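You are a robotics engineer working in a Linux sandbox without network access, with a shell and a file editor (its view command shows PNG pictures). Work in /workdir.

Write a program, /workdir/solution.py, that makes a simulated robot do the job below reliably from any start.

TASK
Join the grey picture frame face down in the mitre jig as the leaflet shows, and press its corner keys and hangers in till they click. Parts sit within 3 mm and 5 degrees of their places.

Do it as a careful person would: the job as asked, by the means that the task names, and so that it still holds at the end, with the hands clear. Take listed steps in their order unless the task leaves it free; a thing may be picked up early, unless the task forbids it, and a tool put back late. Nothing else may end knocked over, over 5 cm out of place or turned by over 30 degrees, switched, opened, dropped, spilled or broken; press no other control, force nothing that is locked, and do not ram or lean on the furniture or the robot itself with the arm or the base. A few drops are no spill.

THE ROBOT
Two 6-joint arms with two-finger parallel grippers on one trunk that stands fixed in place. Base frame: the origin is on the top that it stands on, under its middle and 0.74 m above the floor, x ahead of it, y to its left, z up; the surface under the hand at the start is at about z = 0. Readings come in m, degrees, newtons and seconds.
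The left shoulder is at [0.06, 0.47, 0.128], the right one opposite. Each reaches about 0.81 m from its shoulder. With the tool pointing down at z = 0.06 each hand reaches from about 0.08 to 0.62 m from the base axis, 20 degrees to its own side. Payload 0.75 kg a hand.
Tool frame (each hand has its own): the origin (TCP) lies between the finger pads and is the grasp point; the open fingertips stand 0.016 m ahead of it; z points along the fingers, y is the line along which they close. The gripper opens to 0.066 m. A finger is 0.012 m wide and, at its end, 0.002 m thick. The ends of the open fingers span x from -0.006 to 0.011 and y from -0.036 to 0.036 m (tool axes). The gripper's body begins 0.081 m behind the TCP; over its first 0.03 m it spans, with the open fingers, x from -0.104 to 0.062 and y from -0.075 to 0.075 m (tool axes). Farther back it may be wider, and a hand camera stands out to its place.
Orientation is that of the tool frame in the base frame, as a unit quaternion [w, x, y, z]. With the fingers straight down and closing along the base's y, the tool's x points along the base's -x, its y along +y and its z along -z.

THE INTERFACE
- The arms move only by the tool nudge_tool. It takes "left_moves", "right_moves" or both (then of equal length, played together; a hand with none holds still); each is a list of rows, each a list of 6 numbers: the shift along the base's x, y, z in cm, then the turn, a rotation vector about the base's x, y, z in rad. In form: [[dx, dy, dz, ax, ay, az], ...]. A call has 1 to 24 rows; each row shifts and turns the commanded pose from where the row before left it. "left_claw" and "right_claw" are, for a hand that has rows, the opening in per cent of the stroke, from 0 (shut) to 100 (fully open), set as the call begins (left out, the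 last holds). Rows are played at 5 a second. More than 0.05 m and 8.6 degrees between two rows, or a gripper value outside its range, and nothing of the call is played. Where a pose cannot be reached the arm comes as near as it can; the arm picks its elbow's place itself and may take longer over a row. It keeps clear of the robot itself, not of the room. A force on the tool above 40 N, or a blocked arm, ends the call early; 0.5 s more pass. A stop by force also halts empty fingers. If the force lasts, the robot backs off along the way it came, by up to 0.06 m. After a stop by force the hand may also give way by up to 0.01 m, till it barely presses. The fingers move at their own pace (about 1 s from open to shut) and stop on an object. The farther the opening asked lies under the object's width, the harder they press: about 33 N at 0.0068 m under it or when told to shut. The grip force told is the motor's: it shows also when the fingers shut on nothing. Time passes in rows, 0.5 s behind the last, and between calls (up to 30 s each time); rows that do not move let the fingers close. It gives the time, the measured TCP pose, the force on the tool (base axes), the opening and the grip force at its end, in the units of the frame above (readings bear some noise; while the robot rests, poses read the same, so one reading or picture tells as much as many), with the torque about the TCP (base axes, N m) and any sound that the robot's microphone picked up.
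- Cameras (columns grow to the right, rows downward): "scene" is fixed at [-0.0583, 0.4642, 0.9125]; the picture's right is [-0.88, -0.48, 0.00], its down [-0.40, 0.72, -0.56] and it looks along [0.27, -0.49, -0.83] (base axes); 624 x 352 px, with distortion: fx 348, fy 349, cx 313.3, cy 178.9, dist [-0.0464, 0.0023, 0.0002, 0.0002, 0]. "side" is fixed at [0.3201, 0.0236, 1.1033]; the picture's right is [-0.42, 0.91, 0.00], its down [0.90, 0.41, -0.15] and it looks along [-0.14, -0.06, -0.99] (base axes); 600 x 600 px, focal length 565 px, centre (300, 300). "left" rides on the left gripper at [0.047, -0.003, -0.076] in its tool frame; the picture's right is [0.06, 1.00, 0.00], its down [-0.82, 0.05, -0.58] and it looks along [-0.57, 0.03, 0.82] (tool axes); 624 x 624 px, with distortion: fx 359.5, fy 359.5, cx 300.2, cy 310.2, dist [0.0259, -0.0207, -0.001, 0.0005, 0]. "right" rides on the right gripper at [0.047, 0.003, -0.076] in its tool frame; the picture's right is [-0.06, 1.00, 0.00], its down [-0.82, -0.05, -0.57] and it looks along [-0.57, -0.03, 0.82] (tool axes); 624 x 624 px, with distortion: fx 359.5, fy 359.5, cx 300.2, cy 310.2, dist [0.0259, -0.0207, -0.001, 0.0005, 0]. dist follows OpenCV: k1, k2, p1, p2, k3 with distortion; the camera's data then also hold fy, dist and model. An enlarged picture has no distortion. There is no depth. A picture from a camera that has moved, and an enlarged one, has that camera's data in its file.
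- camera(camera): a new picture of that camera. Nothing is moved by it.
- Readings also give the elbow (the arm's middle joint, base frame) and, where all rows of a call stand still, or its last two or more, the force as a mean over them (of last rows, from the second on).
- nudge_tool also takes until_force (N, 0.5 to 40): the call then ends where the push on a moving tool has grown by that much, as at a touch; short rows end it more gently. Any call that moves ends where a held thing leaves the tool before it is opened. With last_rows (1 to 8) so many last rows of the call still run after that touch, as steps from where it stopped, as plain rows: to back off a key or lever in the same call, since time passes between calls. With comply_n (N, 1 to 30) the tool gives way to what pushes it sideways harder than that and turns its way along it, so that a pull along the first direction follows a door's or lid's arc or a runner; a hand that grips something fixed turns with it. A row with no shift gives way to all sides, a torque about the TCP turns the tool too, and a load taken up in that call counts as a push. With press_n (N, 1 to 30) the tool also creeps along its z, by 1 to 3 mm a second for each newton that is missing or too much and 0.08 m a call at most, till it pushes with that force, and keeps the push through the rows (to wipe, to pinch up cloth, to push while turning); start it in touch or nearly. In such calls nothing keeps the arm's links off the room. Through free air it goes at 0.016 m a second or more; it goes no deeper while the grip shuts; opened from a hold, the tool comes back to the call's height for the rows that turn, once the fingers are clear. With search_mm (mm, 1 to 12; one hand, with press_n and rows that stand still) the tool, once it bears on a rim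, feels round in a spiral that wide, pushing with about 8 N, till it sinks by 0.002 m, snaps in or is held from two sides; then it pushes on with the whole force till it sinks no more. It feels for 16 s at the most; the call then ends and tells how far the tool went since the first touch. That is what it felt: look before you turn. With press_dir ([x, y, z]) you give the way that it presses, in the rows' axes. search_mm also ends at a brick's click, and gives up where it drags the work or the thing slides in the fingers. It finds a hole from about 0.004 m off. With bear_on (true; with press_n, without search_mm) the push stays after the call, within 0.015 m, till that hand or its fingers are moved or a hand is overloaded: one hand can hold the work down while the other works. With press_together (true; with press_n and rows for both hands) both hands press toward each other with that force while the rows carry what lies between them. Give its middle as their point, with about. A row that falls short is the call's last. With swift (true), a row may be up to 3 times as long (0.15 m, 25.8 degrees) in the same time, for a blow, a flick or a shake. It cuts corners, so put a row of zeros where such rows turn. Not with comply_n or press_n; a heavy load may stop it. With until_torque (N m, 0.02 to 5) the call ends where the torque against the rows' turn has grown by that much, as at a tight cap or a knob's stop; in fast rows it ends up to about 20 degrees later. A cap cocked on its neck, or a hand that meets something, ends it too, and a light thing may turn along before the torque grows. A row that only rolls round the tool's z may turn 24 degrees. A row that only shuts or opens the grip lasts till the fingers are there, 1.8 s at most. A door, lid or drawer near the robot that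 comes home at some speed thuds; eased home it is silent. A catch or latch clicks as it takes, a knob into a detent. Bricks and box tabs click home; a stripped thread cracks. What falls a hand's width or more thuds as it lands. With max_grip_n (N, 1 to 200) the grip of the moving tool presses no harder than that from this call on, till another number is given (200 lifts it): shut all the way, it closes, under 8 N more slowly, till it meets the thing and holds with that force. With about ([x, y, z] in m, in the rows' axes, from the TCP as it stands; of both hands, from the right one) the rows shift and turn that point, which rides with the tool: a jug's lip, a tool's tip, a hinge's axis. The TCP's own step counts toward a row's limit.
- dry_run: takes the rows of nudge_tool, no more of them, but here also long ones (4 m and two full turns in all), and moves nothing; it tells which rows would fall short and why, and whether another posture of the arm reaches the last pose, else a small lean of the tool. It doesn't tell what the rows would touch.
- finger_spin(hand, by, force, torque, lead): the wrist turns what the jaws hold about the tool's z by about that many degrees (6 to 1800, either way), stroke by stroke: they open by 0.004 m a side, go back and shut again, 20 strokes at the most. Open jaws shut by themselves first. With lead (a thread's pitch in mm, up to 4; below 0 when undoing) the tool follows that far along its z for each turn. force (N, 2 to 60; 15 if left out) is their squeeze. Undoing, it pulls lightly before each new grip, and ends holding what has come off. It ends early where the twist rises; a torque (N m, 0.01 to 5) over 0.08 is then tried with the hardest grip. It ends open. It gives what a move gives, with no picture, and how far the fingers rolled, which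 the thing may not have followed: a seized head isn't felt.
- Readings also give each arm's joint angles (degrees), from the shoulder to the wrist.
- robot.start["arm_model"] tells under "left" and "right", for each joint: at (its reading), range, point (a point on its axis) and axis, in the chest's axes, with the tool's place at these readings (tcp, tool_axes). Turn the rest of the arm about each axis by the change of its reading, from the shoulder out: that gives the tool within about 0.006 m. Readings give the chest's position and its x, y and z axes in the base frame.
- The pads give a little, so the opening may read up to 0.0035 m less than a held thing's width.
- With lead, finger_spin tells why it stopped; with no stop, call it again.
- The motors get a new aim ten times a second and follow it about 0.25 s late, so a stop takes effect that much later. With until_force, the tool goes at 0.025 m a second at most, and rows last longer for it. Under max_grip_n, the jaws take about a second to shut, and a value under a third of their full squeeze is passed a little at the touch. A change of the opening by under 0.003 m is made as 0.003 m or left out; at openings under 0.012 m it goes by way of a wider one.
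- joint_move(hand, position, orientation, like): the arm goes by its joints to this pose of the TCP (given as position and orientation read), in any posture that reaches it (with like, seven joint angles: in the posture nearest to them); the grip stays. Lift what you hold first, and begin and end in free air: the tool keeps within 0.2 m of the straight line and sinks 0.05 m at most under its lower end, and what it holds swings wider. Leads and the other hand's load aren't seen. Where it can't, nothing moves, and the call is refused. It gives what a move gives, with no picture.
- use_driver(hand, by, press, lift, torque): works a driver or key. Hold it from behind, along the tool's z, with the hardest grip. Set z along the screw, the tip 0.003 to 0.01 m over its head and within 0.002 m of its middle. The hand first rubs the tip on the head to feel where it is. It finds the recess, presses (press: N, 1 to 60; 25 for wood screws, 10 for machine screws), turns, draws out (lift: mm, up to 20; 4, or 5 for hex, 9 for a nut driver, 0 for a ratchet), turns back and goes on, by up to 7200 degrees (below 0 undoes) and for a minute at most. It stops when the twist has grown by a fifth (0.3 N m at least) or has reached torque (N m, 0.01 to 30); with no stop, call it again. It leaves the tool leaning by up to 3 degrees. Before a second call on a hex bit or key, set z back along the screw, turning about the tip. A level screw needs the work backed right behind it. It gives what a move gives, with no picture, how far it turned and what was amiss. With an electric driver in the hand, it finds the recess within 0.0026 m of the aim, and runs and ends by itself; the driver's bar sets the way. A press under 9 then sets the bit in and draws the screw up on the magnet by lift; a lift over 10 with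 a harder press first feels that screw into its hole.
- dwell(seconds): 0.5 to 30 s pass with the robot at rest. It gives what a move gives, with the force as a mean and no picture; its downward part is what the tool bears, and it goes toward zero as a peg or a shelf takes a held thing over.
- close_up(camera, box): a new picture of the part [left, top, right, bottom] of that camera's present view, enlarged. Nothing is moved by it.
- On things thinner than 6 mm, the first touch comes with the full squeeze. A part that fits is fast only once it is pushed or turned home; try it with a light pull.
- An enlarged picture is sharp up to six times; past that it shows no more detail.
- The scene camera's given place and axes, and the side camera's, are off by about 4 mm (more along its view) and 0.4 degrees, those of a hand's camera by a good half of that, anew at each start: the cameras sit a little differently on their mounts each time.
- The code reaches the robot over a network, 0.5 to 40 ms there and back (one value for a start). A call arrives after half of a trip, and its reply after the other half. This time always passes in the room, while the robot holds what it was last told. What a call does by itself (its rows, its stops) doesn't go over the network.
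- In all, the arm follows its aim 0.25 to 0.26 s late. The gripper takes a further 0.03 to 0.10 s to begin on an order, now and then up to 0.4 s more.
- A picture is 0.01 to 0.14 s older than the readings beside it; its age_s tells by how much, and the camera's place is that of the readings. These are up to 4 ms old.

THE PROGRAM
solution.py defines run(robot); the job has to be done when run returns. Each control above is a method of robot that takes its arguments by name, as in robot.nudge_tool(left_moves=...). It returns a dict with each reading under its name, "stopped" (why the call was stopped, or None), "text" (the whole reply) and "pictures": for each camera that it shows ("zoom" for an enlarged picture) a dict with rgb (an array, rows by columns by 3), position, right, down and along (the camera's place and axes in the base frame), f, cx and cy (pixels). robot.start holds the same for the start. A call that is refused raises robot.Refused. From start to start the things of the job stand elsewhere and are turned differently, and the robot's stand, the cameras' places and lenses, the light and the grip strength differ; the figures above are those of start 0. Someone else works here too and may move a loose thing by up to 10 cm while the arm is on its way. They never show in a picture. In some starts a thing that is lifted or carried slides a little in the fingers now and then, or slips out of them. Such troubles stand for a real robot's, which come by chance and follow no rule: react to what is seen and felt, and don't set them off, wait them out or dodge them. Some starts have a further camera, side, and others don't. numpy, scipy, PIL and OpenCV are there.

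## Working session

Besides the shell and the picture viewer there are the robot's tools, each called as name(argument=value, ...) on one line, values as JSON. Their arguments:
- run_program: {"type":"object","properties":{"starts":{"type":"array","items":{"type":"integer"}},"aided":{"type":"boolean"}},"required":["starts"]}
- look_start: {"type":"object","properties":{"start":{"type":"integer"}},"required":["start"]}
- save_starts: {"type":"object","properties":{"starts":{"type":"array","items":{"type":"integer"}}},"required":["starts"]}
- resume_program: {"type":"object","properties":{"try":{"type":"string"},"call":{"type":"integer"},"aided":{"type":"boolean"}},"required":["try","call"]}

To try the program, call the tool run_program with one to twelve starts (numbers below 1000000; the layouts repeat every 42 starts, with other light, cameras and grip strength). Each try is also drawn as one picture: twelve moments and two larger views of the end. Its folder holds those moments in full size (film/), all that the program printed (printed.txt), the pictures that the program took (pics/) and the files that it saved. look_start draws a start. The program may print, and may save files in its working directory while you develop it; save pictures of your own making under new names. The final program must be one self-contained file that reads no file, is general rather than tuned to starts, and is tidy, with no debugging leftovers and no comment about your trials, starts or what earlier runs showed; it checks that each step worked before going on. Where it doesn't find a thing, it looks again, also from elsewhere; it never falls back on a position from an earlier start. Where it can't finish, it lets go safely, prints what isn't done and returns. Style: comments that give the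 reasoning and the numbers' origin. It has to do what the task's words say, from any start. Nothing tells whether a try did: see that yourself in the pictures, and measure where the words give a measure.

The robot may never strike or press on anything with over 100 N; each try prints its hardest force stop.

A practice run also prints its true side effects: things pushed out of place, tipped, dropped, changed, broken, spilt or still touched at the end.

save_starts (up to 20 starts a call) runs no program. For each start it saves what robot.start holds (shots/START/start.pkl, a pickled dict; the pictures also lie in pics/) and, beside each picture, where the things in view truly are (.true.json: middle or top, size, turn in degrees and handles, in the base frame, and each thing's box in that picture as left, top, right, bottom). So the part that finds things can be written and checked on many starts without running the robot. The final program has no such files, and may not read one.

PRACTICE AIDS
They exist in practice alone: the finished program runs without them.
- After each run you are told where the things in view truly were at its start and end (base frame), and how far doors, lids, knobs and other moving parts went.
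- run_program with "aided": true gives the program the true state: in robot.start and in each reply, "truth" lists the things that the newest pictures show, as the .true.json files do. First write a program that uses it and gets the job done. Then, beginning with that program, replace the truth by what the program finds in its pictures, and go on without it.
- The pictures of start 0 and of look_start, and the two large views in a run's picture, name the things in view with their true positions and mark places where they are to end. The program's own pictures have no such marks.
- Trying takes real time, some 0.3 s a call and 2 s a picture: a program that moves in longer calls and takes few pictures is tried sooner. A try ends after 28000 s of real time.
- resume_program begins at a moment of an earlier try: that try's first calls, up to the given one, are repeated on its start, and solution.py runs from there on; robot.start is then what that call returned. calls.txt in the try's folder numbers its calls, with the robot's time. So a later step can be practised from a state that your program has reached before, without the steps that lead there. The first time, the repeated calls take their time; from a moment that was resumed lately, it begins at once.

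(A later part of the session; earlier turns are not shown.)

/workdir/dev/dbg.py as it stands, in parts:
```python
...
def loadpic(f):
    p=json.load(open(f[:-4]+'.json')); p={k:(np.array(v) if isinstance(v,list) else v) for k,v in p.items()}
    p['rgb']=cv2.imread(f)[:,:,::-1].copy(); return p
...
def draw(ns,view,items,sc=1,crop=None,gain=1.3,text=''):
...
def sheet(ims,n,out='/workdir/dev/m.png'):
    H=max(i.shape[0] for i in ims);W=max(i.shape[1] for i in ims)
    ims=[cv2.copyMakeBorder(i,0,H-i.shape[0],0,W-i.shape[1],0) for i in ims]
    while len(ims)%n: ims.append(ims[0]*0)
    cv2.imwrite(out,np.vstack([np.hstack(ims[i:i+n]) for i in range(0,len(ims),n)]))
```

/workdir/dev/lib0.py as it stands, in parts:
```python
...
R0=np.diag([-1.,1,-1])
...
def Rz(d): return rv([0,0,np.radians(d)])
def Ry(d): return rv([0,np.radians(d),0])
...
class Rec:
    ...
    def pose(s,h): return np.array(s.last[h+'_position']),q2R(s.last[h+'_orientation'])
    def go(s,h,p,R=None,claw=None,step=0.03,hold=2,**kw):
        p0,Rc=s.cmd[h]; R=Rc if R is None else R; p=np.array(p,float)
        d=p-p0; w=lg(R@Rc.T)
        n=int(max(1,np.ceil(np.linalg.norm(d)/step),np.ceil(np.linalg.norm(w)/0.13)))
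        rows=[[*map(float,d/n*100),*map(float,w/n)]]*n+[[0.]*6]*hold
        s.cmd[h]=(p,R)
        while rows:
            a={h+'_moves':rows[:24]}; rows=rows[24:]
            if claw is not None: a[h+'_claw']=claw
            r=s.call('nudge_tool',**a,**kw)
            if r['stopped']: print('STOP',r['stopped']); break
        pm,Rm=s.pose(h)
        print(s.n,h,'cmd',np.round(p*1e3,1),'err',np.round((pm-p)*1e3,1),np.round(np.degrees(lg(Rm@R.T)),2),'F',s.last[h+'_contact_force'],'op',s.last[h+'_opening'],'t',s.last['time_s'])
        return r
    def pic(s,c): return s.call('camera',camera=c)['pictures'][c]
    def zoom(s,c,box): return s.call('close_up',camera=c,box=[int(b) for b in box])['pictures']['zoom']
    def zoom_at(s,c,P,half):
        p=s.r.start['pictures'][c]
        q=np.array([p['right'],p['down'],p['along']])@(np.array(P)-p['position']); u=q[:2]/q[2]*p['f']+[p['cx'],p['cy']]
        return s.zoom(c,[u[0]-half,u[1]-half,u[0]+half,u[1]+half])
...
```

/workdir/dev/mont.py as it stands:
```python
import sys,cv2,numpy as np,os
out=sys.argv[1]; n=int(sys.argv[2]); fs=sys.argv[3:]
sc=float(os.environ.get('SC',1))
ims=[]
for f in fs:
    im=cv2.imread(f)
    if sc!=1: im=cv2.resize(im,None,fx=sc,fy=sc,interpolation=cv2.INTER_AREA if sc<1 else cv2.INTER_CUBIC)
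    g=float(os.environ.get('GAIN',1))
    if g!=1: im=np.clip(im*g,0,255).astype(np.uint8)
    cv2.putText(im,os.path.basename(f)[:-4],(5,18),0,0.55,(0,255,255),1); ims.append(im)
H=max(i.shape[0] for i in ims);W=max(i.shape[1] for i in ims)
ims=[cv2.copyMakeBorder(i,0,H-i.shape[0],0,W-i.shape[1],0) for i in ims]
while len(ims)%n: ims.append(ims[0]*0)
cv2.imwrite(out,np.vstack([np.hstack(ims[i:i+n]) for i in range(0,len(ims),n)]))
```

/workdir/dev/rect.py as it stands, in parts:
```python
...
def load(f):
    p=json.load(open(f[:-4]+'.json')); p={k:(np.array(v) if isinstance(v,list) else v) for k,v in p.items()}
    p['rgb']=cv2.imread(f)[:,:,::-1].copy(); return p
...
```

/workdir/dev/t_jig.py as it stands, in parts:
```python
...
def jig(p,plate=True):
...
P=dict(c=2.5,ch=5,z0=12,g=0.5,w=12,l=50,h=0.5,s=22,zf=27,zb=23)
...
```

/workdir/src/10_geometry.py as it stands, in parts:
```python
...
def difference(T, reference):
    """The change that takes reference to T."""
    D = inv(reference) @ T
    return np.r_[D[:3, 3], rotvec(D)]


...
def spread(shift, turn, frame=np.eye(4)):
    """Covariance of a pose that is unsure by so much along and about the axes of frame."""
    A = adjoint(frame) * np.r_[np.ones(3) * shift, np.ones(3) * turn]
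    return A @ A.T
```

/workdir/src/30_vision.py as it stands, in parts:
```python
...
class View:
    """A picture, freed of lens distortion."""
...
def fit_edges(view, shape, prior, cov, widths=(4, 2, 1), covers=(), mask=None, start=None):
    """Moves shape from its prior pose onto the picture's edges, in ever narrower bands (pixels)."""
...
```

```bash
cd /workdir/dev; cat >> t_kin3.py <<'E'
    if 'R' in kind and key in((2,'left'),):
        for x,r in zip(D,res):
            R=x['tool'][:3,:3]; print(x['n'],x['q']/DEG,'tool',r*U,'world',np.r_[R@r[:3],R@r[3:]]*U,'sd %.2f'%(np.sqrt(np.trace(x['cov'][3:,3:]))/DEG))
E
python3 t_kin3.py gR
```

```text
===== gR
(0, 'left') rms [0.96 1.3  0.98 0.37 0.4  0.12] 
(0, 'right') rms [1.   1.2  0.77 0.46 0.4  0.11] 
(2, 'left') rms [0.85 1.22 0.8  0.57 0.46 0.21] 
5 [ 54.6   7.7  95.8   0.9  78.  -95.1] tool [ 1.58 -0.62  0.4  -0.15 -0.48  0.04] world [ 1.03  1.34 -0.41 -0.38  0.34 -0.03] sd 0.19
7 [ 55.1  11.9  85.9  -3.   78.8 -44.3] tool [ 0.7   0.55  0.46  0.18 -0.17 -0.08] world [ 0.7   0.58 -0.42 -0.14  0.21  0.06] sd 0.17
9 [ 66.   33.7  68.3 -21.9  96.6 -20.2] tool [ 0.38 -0.83  0.11 -0.5  -0.32 -0.36] world [-0.82  0.4  -0.13 -0.34 -0.6   0.03] sd 0.11
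11 [ 52.4   0.8 111.9   0.5  68.4 -20.8] tool [-0.21  0.58 -0.59 -0.09  0.15 -0.04] world [ 0.62 -0.03  0.57  0.17 -0.04  0.04] sd 0.14
13 [65.5 24.4 86.9  0.5 68.4  6.4] tool [ 1.37 -0.05 -0.36  0.65 -0.08 -0.02] world [-0.75  1.15  0.35 -0.41  0.51  0.02] sd 0.20
16 [ 54.6  24.   89.2  -1.2  68.1 121.1] tool [-0.19  1.99 -0.5   1.09  0.87  0.48] world [-1.74  0.97  0.53 -1.24 -0.63 -0.5 ] sd 0.23
18 [ 54.1  24.   89.   -1.2  68.1 120.8] tool [-0.19  1.47 -0.44  1.06  0.86  0.46] world [-1.28  0.75  0.46 -1.21 -0.61 -0.48] sd 0.22
20 [ 54.8  24.1  90.1  -1.2  67.9 121.6] tool [ 0.26  0.12  1.15 -0.4  -0.28  0.21] world [-0.21 -0.14 -1.16  0.41  0.26 -0.2 ] sd 0.20
22 [ 54.7  23.7  91.9  -1.2  67.2 121.5] tool [-0.03 -0.51  0.63 -0.65 -0.03 -0.07] world [ 0.48 -0.14 -0.64  0.29  0.58  0.1 ] sd 0.21
24 [ 54.7  22.9  91.8  -1.2  68.5 121.5] tool [ 0.06  0.02  0.97 -0.35 -0.12  0.05] world [-0.06  0.   -0.97  0.25  0.28 -0.04] sd 0.21
27 [ 55.5  15.8  90.6  -0.5  59.3 -86. ] tool [-0.3  -0.68  0.15 -0.1  -0.35 -0.15] world [-0.62  0.3  -0.31 -0.31  0.23  0.06] sd 0.16
29 [ 56.7   6.9 104.3   0.8  69.7 -22.5] tool [ 0.19  0.63 -0.17  0.28  0.04 -0.03] world [ 0.59  0.31  0.15 -0.02  0.28  0.03] sd 0.14
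31 [ 67.7  18.7  82.8   1.   79.3 -69. ] tool [ 1.19 -1.5  -0.74 -0.22 -0.62 -0.14] world [-0.15  1.91  0.75 -0.58  0.29  0.16] sd 0.24
34 [ 63.8   1.  108.3  -1.2  72.6 113.6] tool [ 0.48 -2.94  0.76 -1.54 -0.85 -0.27] world [ 1.93 -2.23 -0.85  1.65  0.61  0.3 ] sd 0.44
36 [ 47.7 -22.4 129.6  -4.5  54.4  13.4] tool [ 0.43 -0.49  0.96 -0.15 -0.31 -0.3 ] world [-0.36 -0.34 -1.05 -0.15 -0.28  0.34] sd 0.25
38 [ 59.2  13.2  97.6  -4.5  67.8 137.6] tool [ 0.12 -0.22 -1.45 -0.06  0.26  0.25] world [ 0.07 -0.19  1.46 -0.22  0.12 -0.27] sd 0.23
40 [ 58.7  13.7  96.7  -4.4  67.9 137.2] tool [ 0.12  0.23 -1.2   0.06  0.37  0.33] world [-0.34 -0.08  1.18 -0.35  0.03 -0.35] sd 0.22
42 [ 59.9  13.7  97.3  -4.4  67.9 138.3] tool [ 0.09  0.22 -1.27 -0.05  0.3   0.3 ] world [-0.33 -0.07  1.25 -0.26  0.12 -0.32] sd 0.23
44 [ 59.7  13.6  99.1  -4.4  67.4 138.2] tool [ 0.07 -0.43 -1.11 -0.21  0.2   0.22] world [ 0.33 -0.21  1.12 -0.13  0.26 -0.22] sd 0.23
46 [ 59.6  13.   98.9  -4.4  68.6 138. ] tool [ 0.1  -0.37 -0.76 -0.18  0.01  0.25] world [ 0.3  -0.22  0.77  0.04  0.19 -0.24] sd 0.23
49 [ 40.6  19.3  87.5   5.9  85.1 -68.2] tool [-0.37  1.09  0.9   0.19  0.21  0.15] world [ 0.7  -0.63 -1.12  0.22  0.13 -0.19] sd 0.14
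51 [ 62.6   0.5 101.2   1.2  80.5 -71.2] tool [ 3.33  3.8   0.46  1.6  -0.85  0.31] world [ 5.03 -0.19 -0.65  0.47  1.75 -0.28] sd 0.38
54 [ 51.7  -0.8 116.9 -15.8  57.6  70. ] tool [ 0.03  0.13  1.44  0.63 -0.77 -0.08] world [ 0.32  0.19 -1.39 -0.48 -0.87 -0.09] sd 0.30
56 [ 28.7 -11.3 120.7  20.8  62.3 -67.8] tool [ 0.19  0.98  0.08  0.34  0.19 -0.05] world [ 0.97  0.18 -0.16  0.17  0.34 -0.08] sd 0.16
59 [ 52.1   2.9 100.7  -1.1  78.  131.2] tool [ 1.15 -1.8  -0.01 -0.49 -0.64 -0.1 ] world [ 1.54 -1.47 -0.04  0.73  0.36  0.11] sd 0.35
61 [51.5  8.8 96.5 -2.1 75.9 41.9] tool [ 0.93  0.34  0.62  0.06 -0.47 -0.14] world [-0.84  0.52 -0.62 -0.15 -0.46  0.12] sd 0.27
63 [50.9  9.3 95.8 -2.1 75.9 41.2] tool [ 0.89  0.07  0.49  0.08 -0.52 -0.12] world [-0.85  0.24 -0.5  -0.17 -0.5   0.1 ] sd 0.28
65 [51.9  9.3 96.7 -2.1 75.6 42.3] tool [ 0.67  0.2   0.7   0.03 -0.39 -0.16] world [-0.61  0.35 -0.7  -0.1  -0.39  0.14] sd 0.26
67 [51.5  9.  98.1 -2.1 75.2 41.8] tool [ 0.41  0.46  0.57  0.1  -0.36 -0.14] world [-0.32  0.56 -0.54 -0.16 -0.34  0.13] sd 0.27
69 [51.5  8.4 97.7 -2.1 76.7 41.8] tool [ 0.49  0.18  0.76  0.07 -0.42 -0.14] world [-0.45  0.31 -0.75 -0.14 -0.41  0.11] sd 0.28
71 [49.7 15.2 90.8  0.3 73.9 -7.3] tool [-0.16 -2.02  0.63 -0.86 -0.16 -0.15] world [-1.61 -1.25 -0.62  0.33 -0.81  0.16] sd 0.21
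73 [ 55.   22.   90.6   1.2  68.6 -89.3] tool [-0.47  0.01  1.57  0.43 -0.69 -0.07] world [-0.42 -0.27 -1.56 -0.06  0.81  0.07] sd 0.10
76 [ 48.9   2.5 111.6  -1.2  67.4  73.9] tool [-0.55 -1.24 -0.7  -0.62 -0.43 -0.03] world [ 1.02 -0.92  0.67  0.74 -0.14  0.03] sd 0.33
79 [ 41.5  -1.9 104.3   0.9  79.3 -58.8] tool [ 1.25  2.11 -0.4   0.33  0.14  0.08] world [ 2.31  0.86  0.33  0.19  0.31 -0.09] sd 0.19
(2, 'right') rms [0.66 0.99 0.49 0.49 0.36 0.11] 
(5, 'left') rms [0.95 1.85 1.14 0.72 0.48 0.21] 
(5, 'right') rms [0.83 0.98 0.78 0.52 0.44 0.15] 
```

```bash
cd /workdir/dev; cat > t_k4.py <<'E'
from t_jig import *
import pickle
P.update(c=2.5,ch=4,z0=14,g=0.4,w=12,l=50,h=0.6,s=22,zf=27,zb=24)
O=jig(P,False); F=jig(P); J=pose((0.29,0.07,0)); ims=[]
D={x['n']:x for x in pickle.load(open('kin.pkl','rb'))[2,'left'][1]}
for n in(18,20,34,51):
    v=View(loadpic(f'/workdir/runs/007_start2/my/{n:04d}_left.png')); T=inv(D[n]['true'])@J
    v.valid[cv2.dilate((v.tones[...,0]<np.log(30)).astype('u1'),np.ones((7,7)))>0]=0
    ims.append(draw(globals(),v,[(F,T)],sc=1.5,gain=1.6))
    for S in(F,O):
      T1=T
      for it in range(4):
        f=fit_edges(v,S,T1,spread(.02,.1),(2,1,1)); T1=f.T; print(n,it,round(f.score,3),difference(inv(f.T),inv(T))*np.r_[[1e3]*3,[1/DEG]*3])
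sheet(ims,2)
E
python3 t_k4.py
```

```text
18 0 0.634 [ 0.04 -0.01 -0.02 -0.   -0.02  0.01]
18 1 0.634 [ 0.05 -0.01 -0.02 -0.   -0.02  0.01]
18 2 0.634 [-0.05 -0.03 -0.01 -0.01  0.01  0.01]
18 3 0.634 [-0.07 -0.02 -0.01 -0.01  0.02  0.01]
18 0 0.779 [-3.43 -1.11  0.82 -0.43  1.21  0.29]
18 1 0.779 [-3.39 -1.1   0.81 -0.43  1.2   0.29]
18 2 0.779 [-3.42 -1.11  0.82 -0.43  1.21  0.29]
18 3 0.779 [-3.42 -1.11  0.81 -0.43  1.21  0.29]
20 0 0.671 [-0.02  0.    0.01  0.    0.   -0.  ]
20 1 0.672 [-0.01  0.01  0.01  0.    0.   -0.  ]
20 2 0.671 [-0.    0.02  0.01  0.01 -0.   -0.  ]
20 3 0.671 [-0.    0.02  0.01  0.01 -0.   -0.  ]
20 0 0.794 [ 0.15  1.88 -0.1   0.72 -0.09 -0.24]
20 1 0.794 [ 0.14  1.88 -0.1   0.72 -0.09 -0.24]
20 2 0.794 [ 0.14  1.88 -0.1   0.72 -0.09 -0.24]
20 3 0.794 [ 0.15  1.88 -0.1   0.72 -0.09 -0.24]
34 0 0.72 [-0.04 -0.03  0.   -0.01  0.01  0.  ]
34 1 0.72 [-0.03 -0.02  0.   -0.    0.01  0.  ]
34 2 0.72 [-0.04 -0.02  0.01 -0.    0.01  0.01]
34 3 0.72 [-0.04 -0.02  0.01 -0.    0.01  0.01]
34 0 0.779 [ 6.47  2.01  2.97  0.93 -1.82 -1.  ]
34 1 0.779 [ 6.55  2.07  3.    0.95 -1.84 -1.01]
34 2 0.78 [ 6.56  2.05  2.99  0.94 -1.84 -1.01]
34 3 0.78 [ 6.53  2.04  2.99  0.94 -1.83 -1.01]
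51 0 0.682 [ 0.39 -0.69 -0.24 -0.18 -0.06 -0.08]
51 1 0.684 [ 0.23 -0.49 -0.18 -0.13 -0.04 -0.04]
51 2 0.686 [ 0.17 -0.38 -0.09 -0.09 -0.03 -0.02]
51 3 0.684 [ 0.12 -0.29 -0.07 -0.07 -0.03 -0.01]
51 0 0.633 [-10.37   3.73   4.03   1.34   2.43   1.18]
51 1 0.636 [-10.41   3.12   3.87   1.19   2.43   1.2 ]
51 2 0.634 [-10.45   3.11   3.89   1.19   2.44   1.2 ]
51 3 0.633 [-10.49   3.12   3.91   1.19   2.45   1.21]
```

View /workdir/dev/m.png

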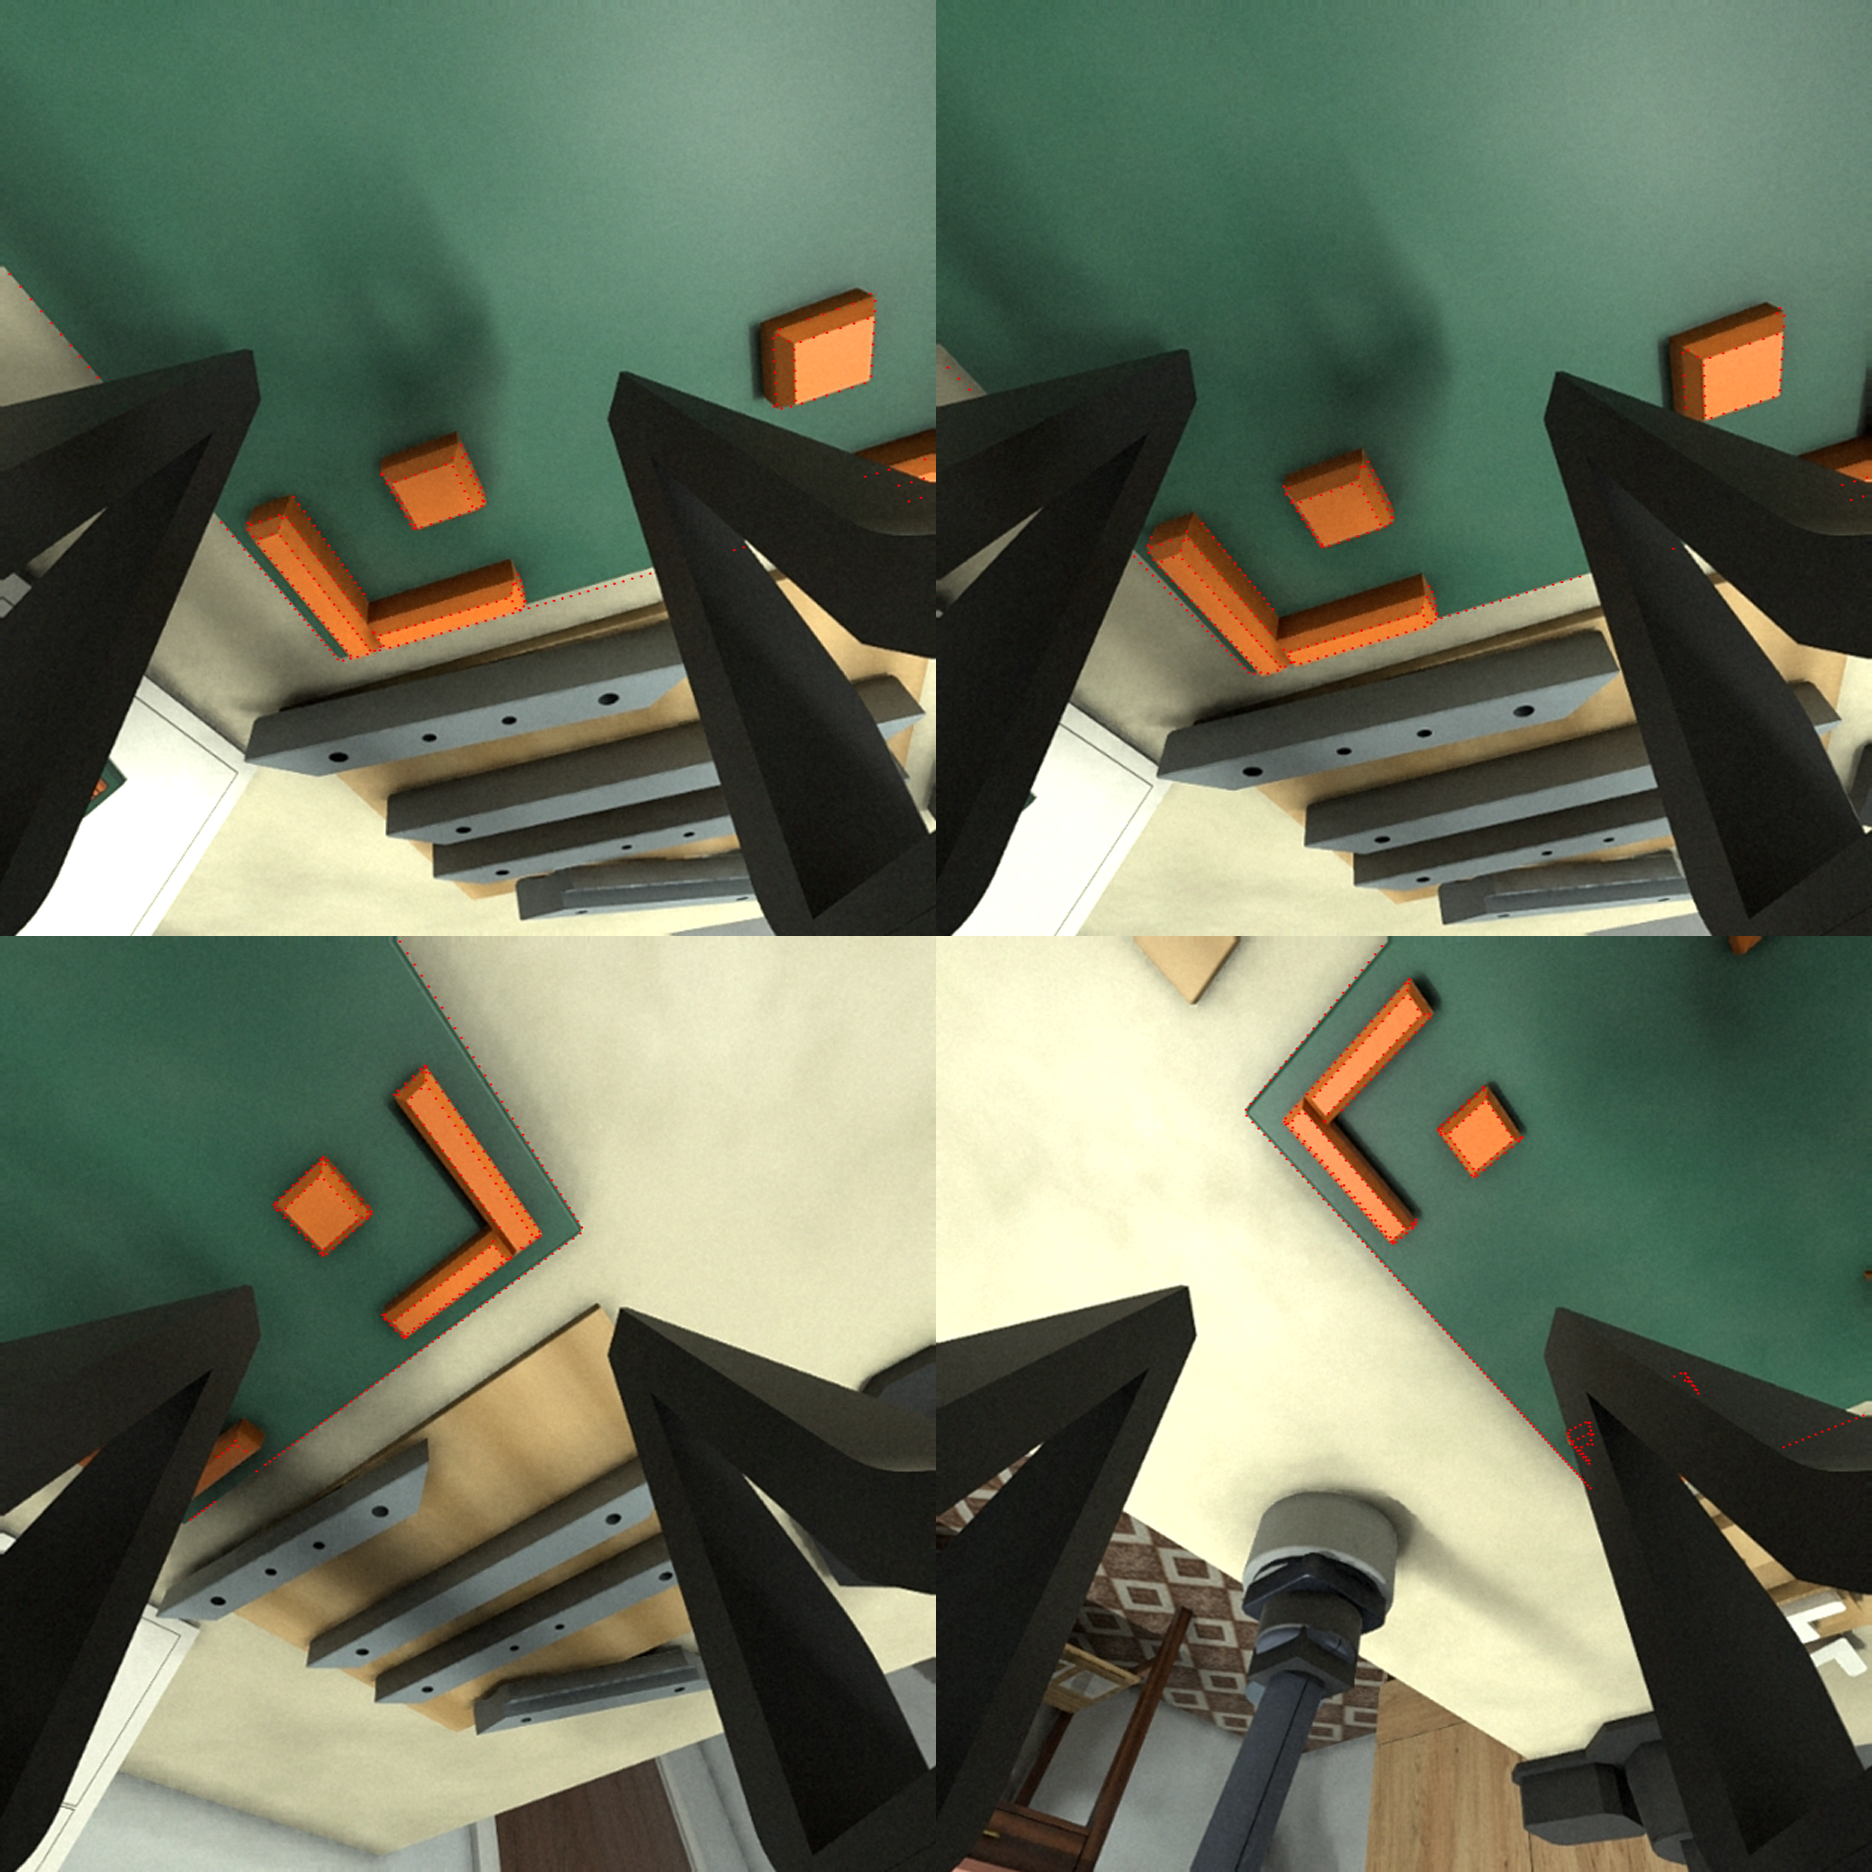

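```bash
cd /workdir; sed -i 's/^        print(s.n,h,/        say(s.n,h,/' dev/lib0.py; cat >> dev/lib0.py <<'E'
def say(*a):
    with open('say.txt','a') as f: print(*a,file=f)
E
cat > solution.py <<'E'
import sys; sys.path.insert(0,'/workdir/dev')
from lib0 import *
def run(robot):
    r=Rec(robot)
    r.go('left',[0.25,0.44,0.25],R0); r.go('right',[0.25,-0.44,0.25],R0)
    for h,p,R in(('right',[0.13,-0.16,0.06],Rz(90)@Ry(25)@R0),('left',[0.14,0.19,0.06],Rz(-90)@Ry(25)@R0)):
        r.go(h,np.array(p)+[0.03,0,0.1],R); r.go(h,p,R)
        for c in(100,80,60,45,30,18,8,0):
            r.go(h,p,claw=c,hold=3); r.pic(h); r.zoom(h,[150,150,450,450])
        r.go(h,np.array(p)+[0.03,0,0.1],R,claw=100); r.go(h,[0.25,0.44*np.sign(p[1]),0.25],R0)
    for R in(Rz(90)@Ry(-80)@R0,Ry(90)@Rz(90)@Ry(-80)@R0,Ry(-0)@Rz(90)@Ry(-80)@R0):
        p=[0.17,0.0,0.2]
        r.go('right',p,R)
        for c in(100,18):
            r.go('right',p,claw=c,hold=3); r.zoom_at('side',np.array(p)-0.03*R[:,2],45); r.zoom_at('scene',np.array(p)-0.03*R[:,2],45)
        r.zoom_at('side',np.array(p)-0.1*R[:,2],100)
E
```

```text
(no output)
```

run_program(starts=[9], aided=true)

```text
start 9: the program ran to its end; ended at 75 s after 82 calls; force stops 0; side effects: none; picture: runs/008_start9/film.png
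truly, at the start (base frame, m): plain long moulding middle [0.3, 0.254, 0.016], turned 0.0 degrees; plain short moulding middle [0.282, 0.382, 0.016], turned 8.0 degrees; drilled long moulding middle [0.301, 0.314, 0.016], turned 0.0 degrees; drilled short moulding middle [0.286, 0.162, 0.016], turned 178.0 degrees; corner key middle [0.269, -0.256, 0.015], turned -50.0 degrees; corner key middle [0.221, -0.412, 0.012], turned -60.0 degrees; corner key middle [0.365, -0.219, 0.016], turned -111.0 degrees; corner key middle [0.317, -0.347, 0.017], turned -90.0 degrees; bridge hanger middle [0.258, -0.305, 0.011], turned -176.0 degrees; bridge hanger middle [0.415, -0.299, 0.011], turned 92.0 degrees; fittings board middle [0.31, -0.31, 0.009], turned -90.0 degrees; moulding board middle [0.3, 0.284, 0.003], turned -90.0 degrees; mitre jig middle [0.29, -0.03, 0.014], turned -90.0 degrees; joining leaflet middle [0.562, -0.064, 0.133], turned -90.0 degrees; lantern plinth middle [0.572, -0.533, 0.012], turned -100.0 degrees
truly, at the end (base frame, m): plain long moulding middle [0.3, 0.254, 0.016], turned 0.0 degrees; plain short moulding middle [0.282, 0.382, 0.016], turned 8.0 degrees; drilled long moulding middle [0.301, 0.314, 0.016], turned 0.0 degrees; drilled short moulding middle [0.286, 0.162, 0.016], turned 178.0 degrees; corner key middle [0.269, -0.256, 0.015], turned -50.0 degrees; corner key middle [0.221, -0.412, 0.012], turned -60.0 degrees; corner key middle [0.365, -0.219, 0.016], turned -111.0 degrees; corner key middle [0.317, -0.347, 0.017], turned -90.0 degrees; bridge hanger middle [0.258, -0.305, 0.011], turned -176.0 degrees; bridge hanger middle [0.415, -0.299, 0.011], turned 92.0 degrees; mitre jig middle [0.29, -0.03, 0.014], turned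 -90.0 degrees; moulding board middle [0.3, 0.284, 0.003], turned -90.0 degrees; fittings board middle [0.31, -0.31, 0.009], turned -90.0 degrees; joining leaflet middle [0.562, -0.064, 0.133], turned -90.0 degrees
```

```bash
cd /workdir; d=$(ls -d runs/*_start9 | tail -1); echo $d; ls $d/my/*.png | xargs -n1 basename | tr '\n' ' '; GAIN=2.2 SC=0.8 python3 dev/mont.py dev/m.png 4 $(ls $d/my/*_right.png | tail -8); GAIN=1.5 SC=0.8 python3 dev/mont.py dev/m2.png 5 $(ls $d/my/*_zoom.png | tail -15 | head -10); tail -12 $d/say.txt
```

```text
runs/008_start9
0000_left.png 0000_right.png 0000_scene.png 0000_side.png 0006_right.png 0007_zoom.png 0009_right.png 0010_zoom.png 0012_right.png 0013_zoom.png 0015_right.png 0016_zoom.png 0018_right.png 0019_zoom.png 0021_right.png 0022_zoom.png 0024_right.png 0025_zoom.png 0027_right.png 0028_zoom.png 0034_left.png 0035_zoom.png 0037_left.png 0038_zoom.png 0040_left.png 0041_zoom.png 0043_left.png 0044_zoom.png 0046_left.png 0047_zoom.png 0049_left.png 0050_zoom.png 0052_left.png 0053_zoom.png 0055_left.png 0056_zoom.png 0061_zoom.png 0062_zoom.png 0064_zoom.png 0065_zoom.png 0066_zoom.png 0069_zoom.png 0070_zoom.png 0072_zoom.png 0073_zoom.png 0074_zoom.png 0077_zoom.png 0078_zoom.png 0080_zoom.png 0081_zoom.png 0082_zoom.png 54 left cmd [140. 190.  60.] err [0.5 1.1 5.2] [-0.33  0.86  0.61] F [0.2, -1.5, 1.0] op 0.0 t 46.9
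57 left cmd [170. 190. 160.] err [-2.8  2.1 -3.8] [1.4  1.45 0.57] F [-1.5, 1.4, -8.3] op 0.066 t 48.7
58 left cmd [250. 440. 250.] err [0.9 0.1 1.4] [-0.46  1.26  0.11] F [-0.3, -1.3, -6.6] op 0.066 t 52.2
59 right cmd [170.   0. 200.] err [-0.5 -3.4  0. ] [-0.5   0.55  0.35] F [-2.8, -9.9, 1.9] op 0.066 t 56.6
60 right cmd [170.   0. 200.] err [-0.5 -3.   0.5] [-0.39  0.43  0.36] F [-2.6, -10.2, 2.2] op 0.066 t 57.9
63 right cmd [170.   0. 200.] err [-1.5 -2.4  0.6] [-0.39  0.35  0.72] F [-3.7, -8.9, 0.4] op 0.0123 t 59.9
67 right cmd [170.   0. 200.] err [0.1 0.2 3.8] [ 0.07  0.09 -0.99] F [-0.2, 1.1, 4.6] op 0.0123 t 63.5
68 right cmd [170.   0. 200.] err [ 0.1 -0.2  3.7] [ 0.14  0.26 -1.16] F [0.8, 1.8, 5.3] op 0.066 t 65.5
71 right cmd [170.   0. 200.] err [-1.  -0.8  2.4] [-0.02  0.24 -0.84] F [-3.2, -3.3, 3.1] op 0.0117 t 67.5
75 right cmd [170.   0. 200.] err [ 1.   1.7 -6.8] [-0.85  0.91  0.55] F [5.8, 11.0, -4.3] op 0.0117 t 71.1
76 right cmd [170.   0. 200.] err [-0.3  1.1 -8.1] [-1.19  0.36  0.83] F [0.9, 6.5, -3.8] op 0.066 t 73.0
79 right cmd [170.   0. 200.] err [-1.2  1.1 -7.6] [-1.08  0.84  1.02] F [2.4, 6.9, -5.0] op 0.0123 t 75.0
```

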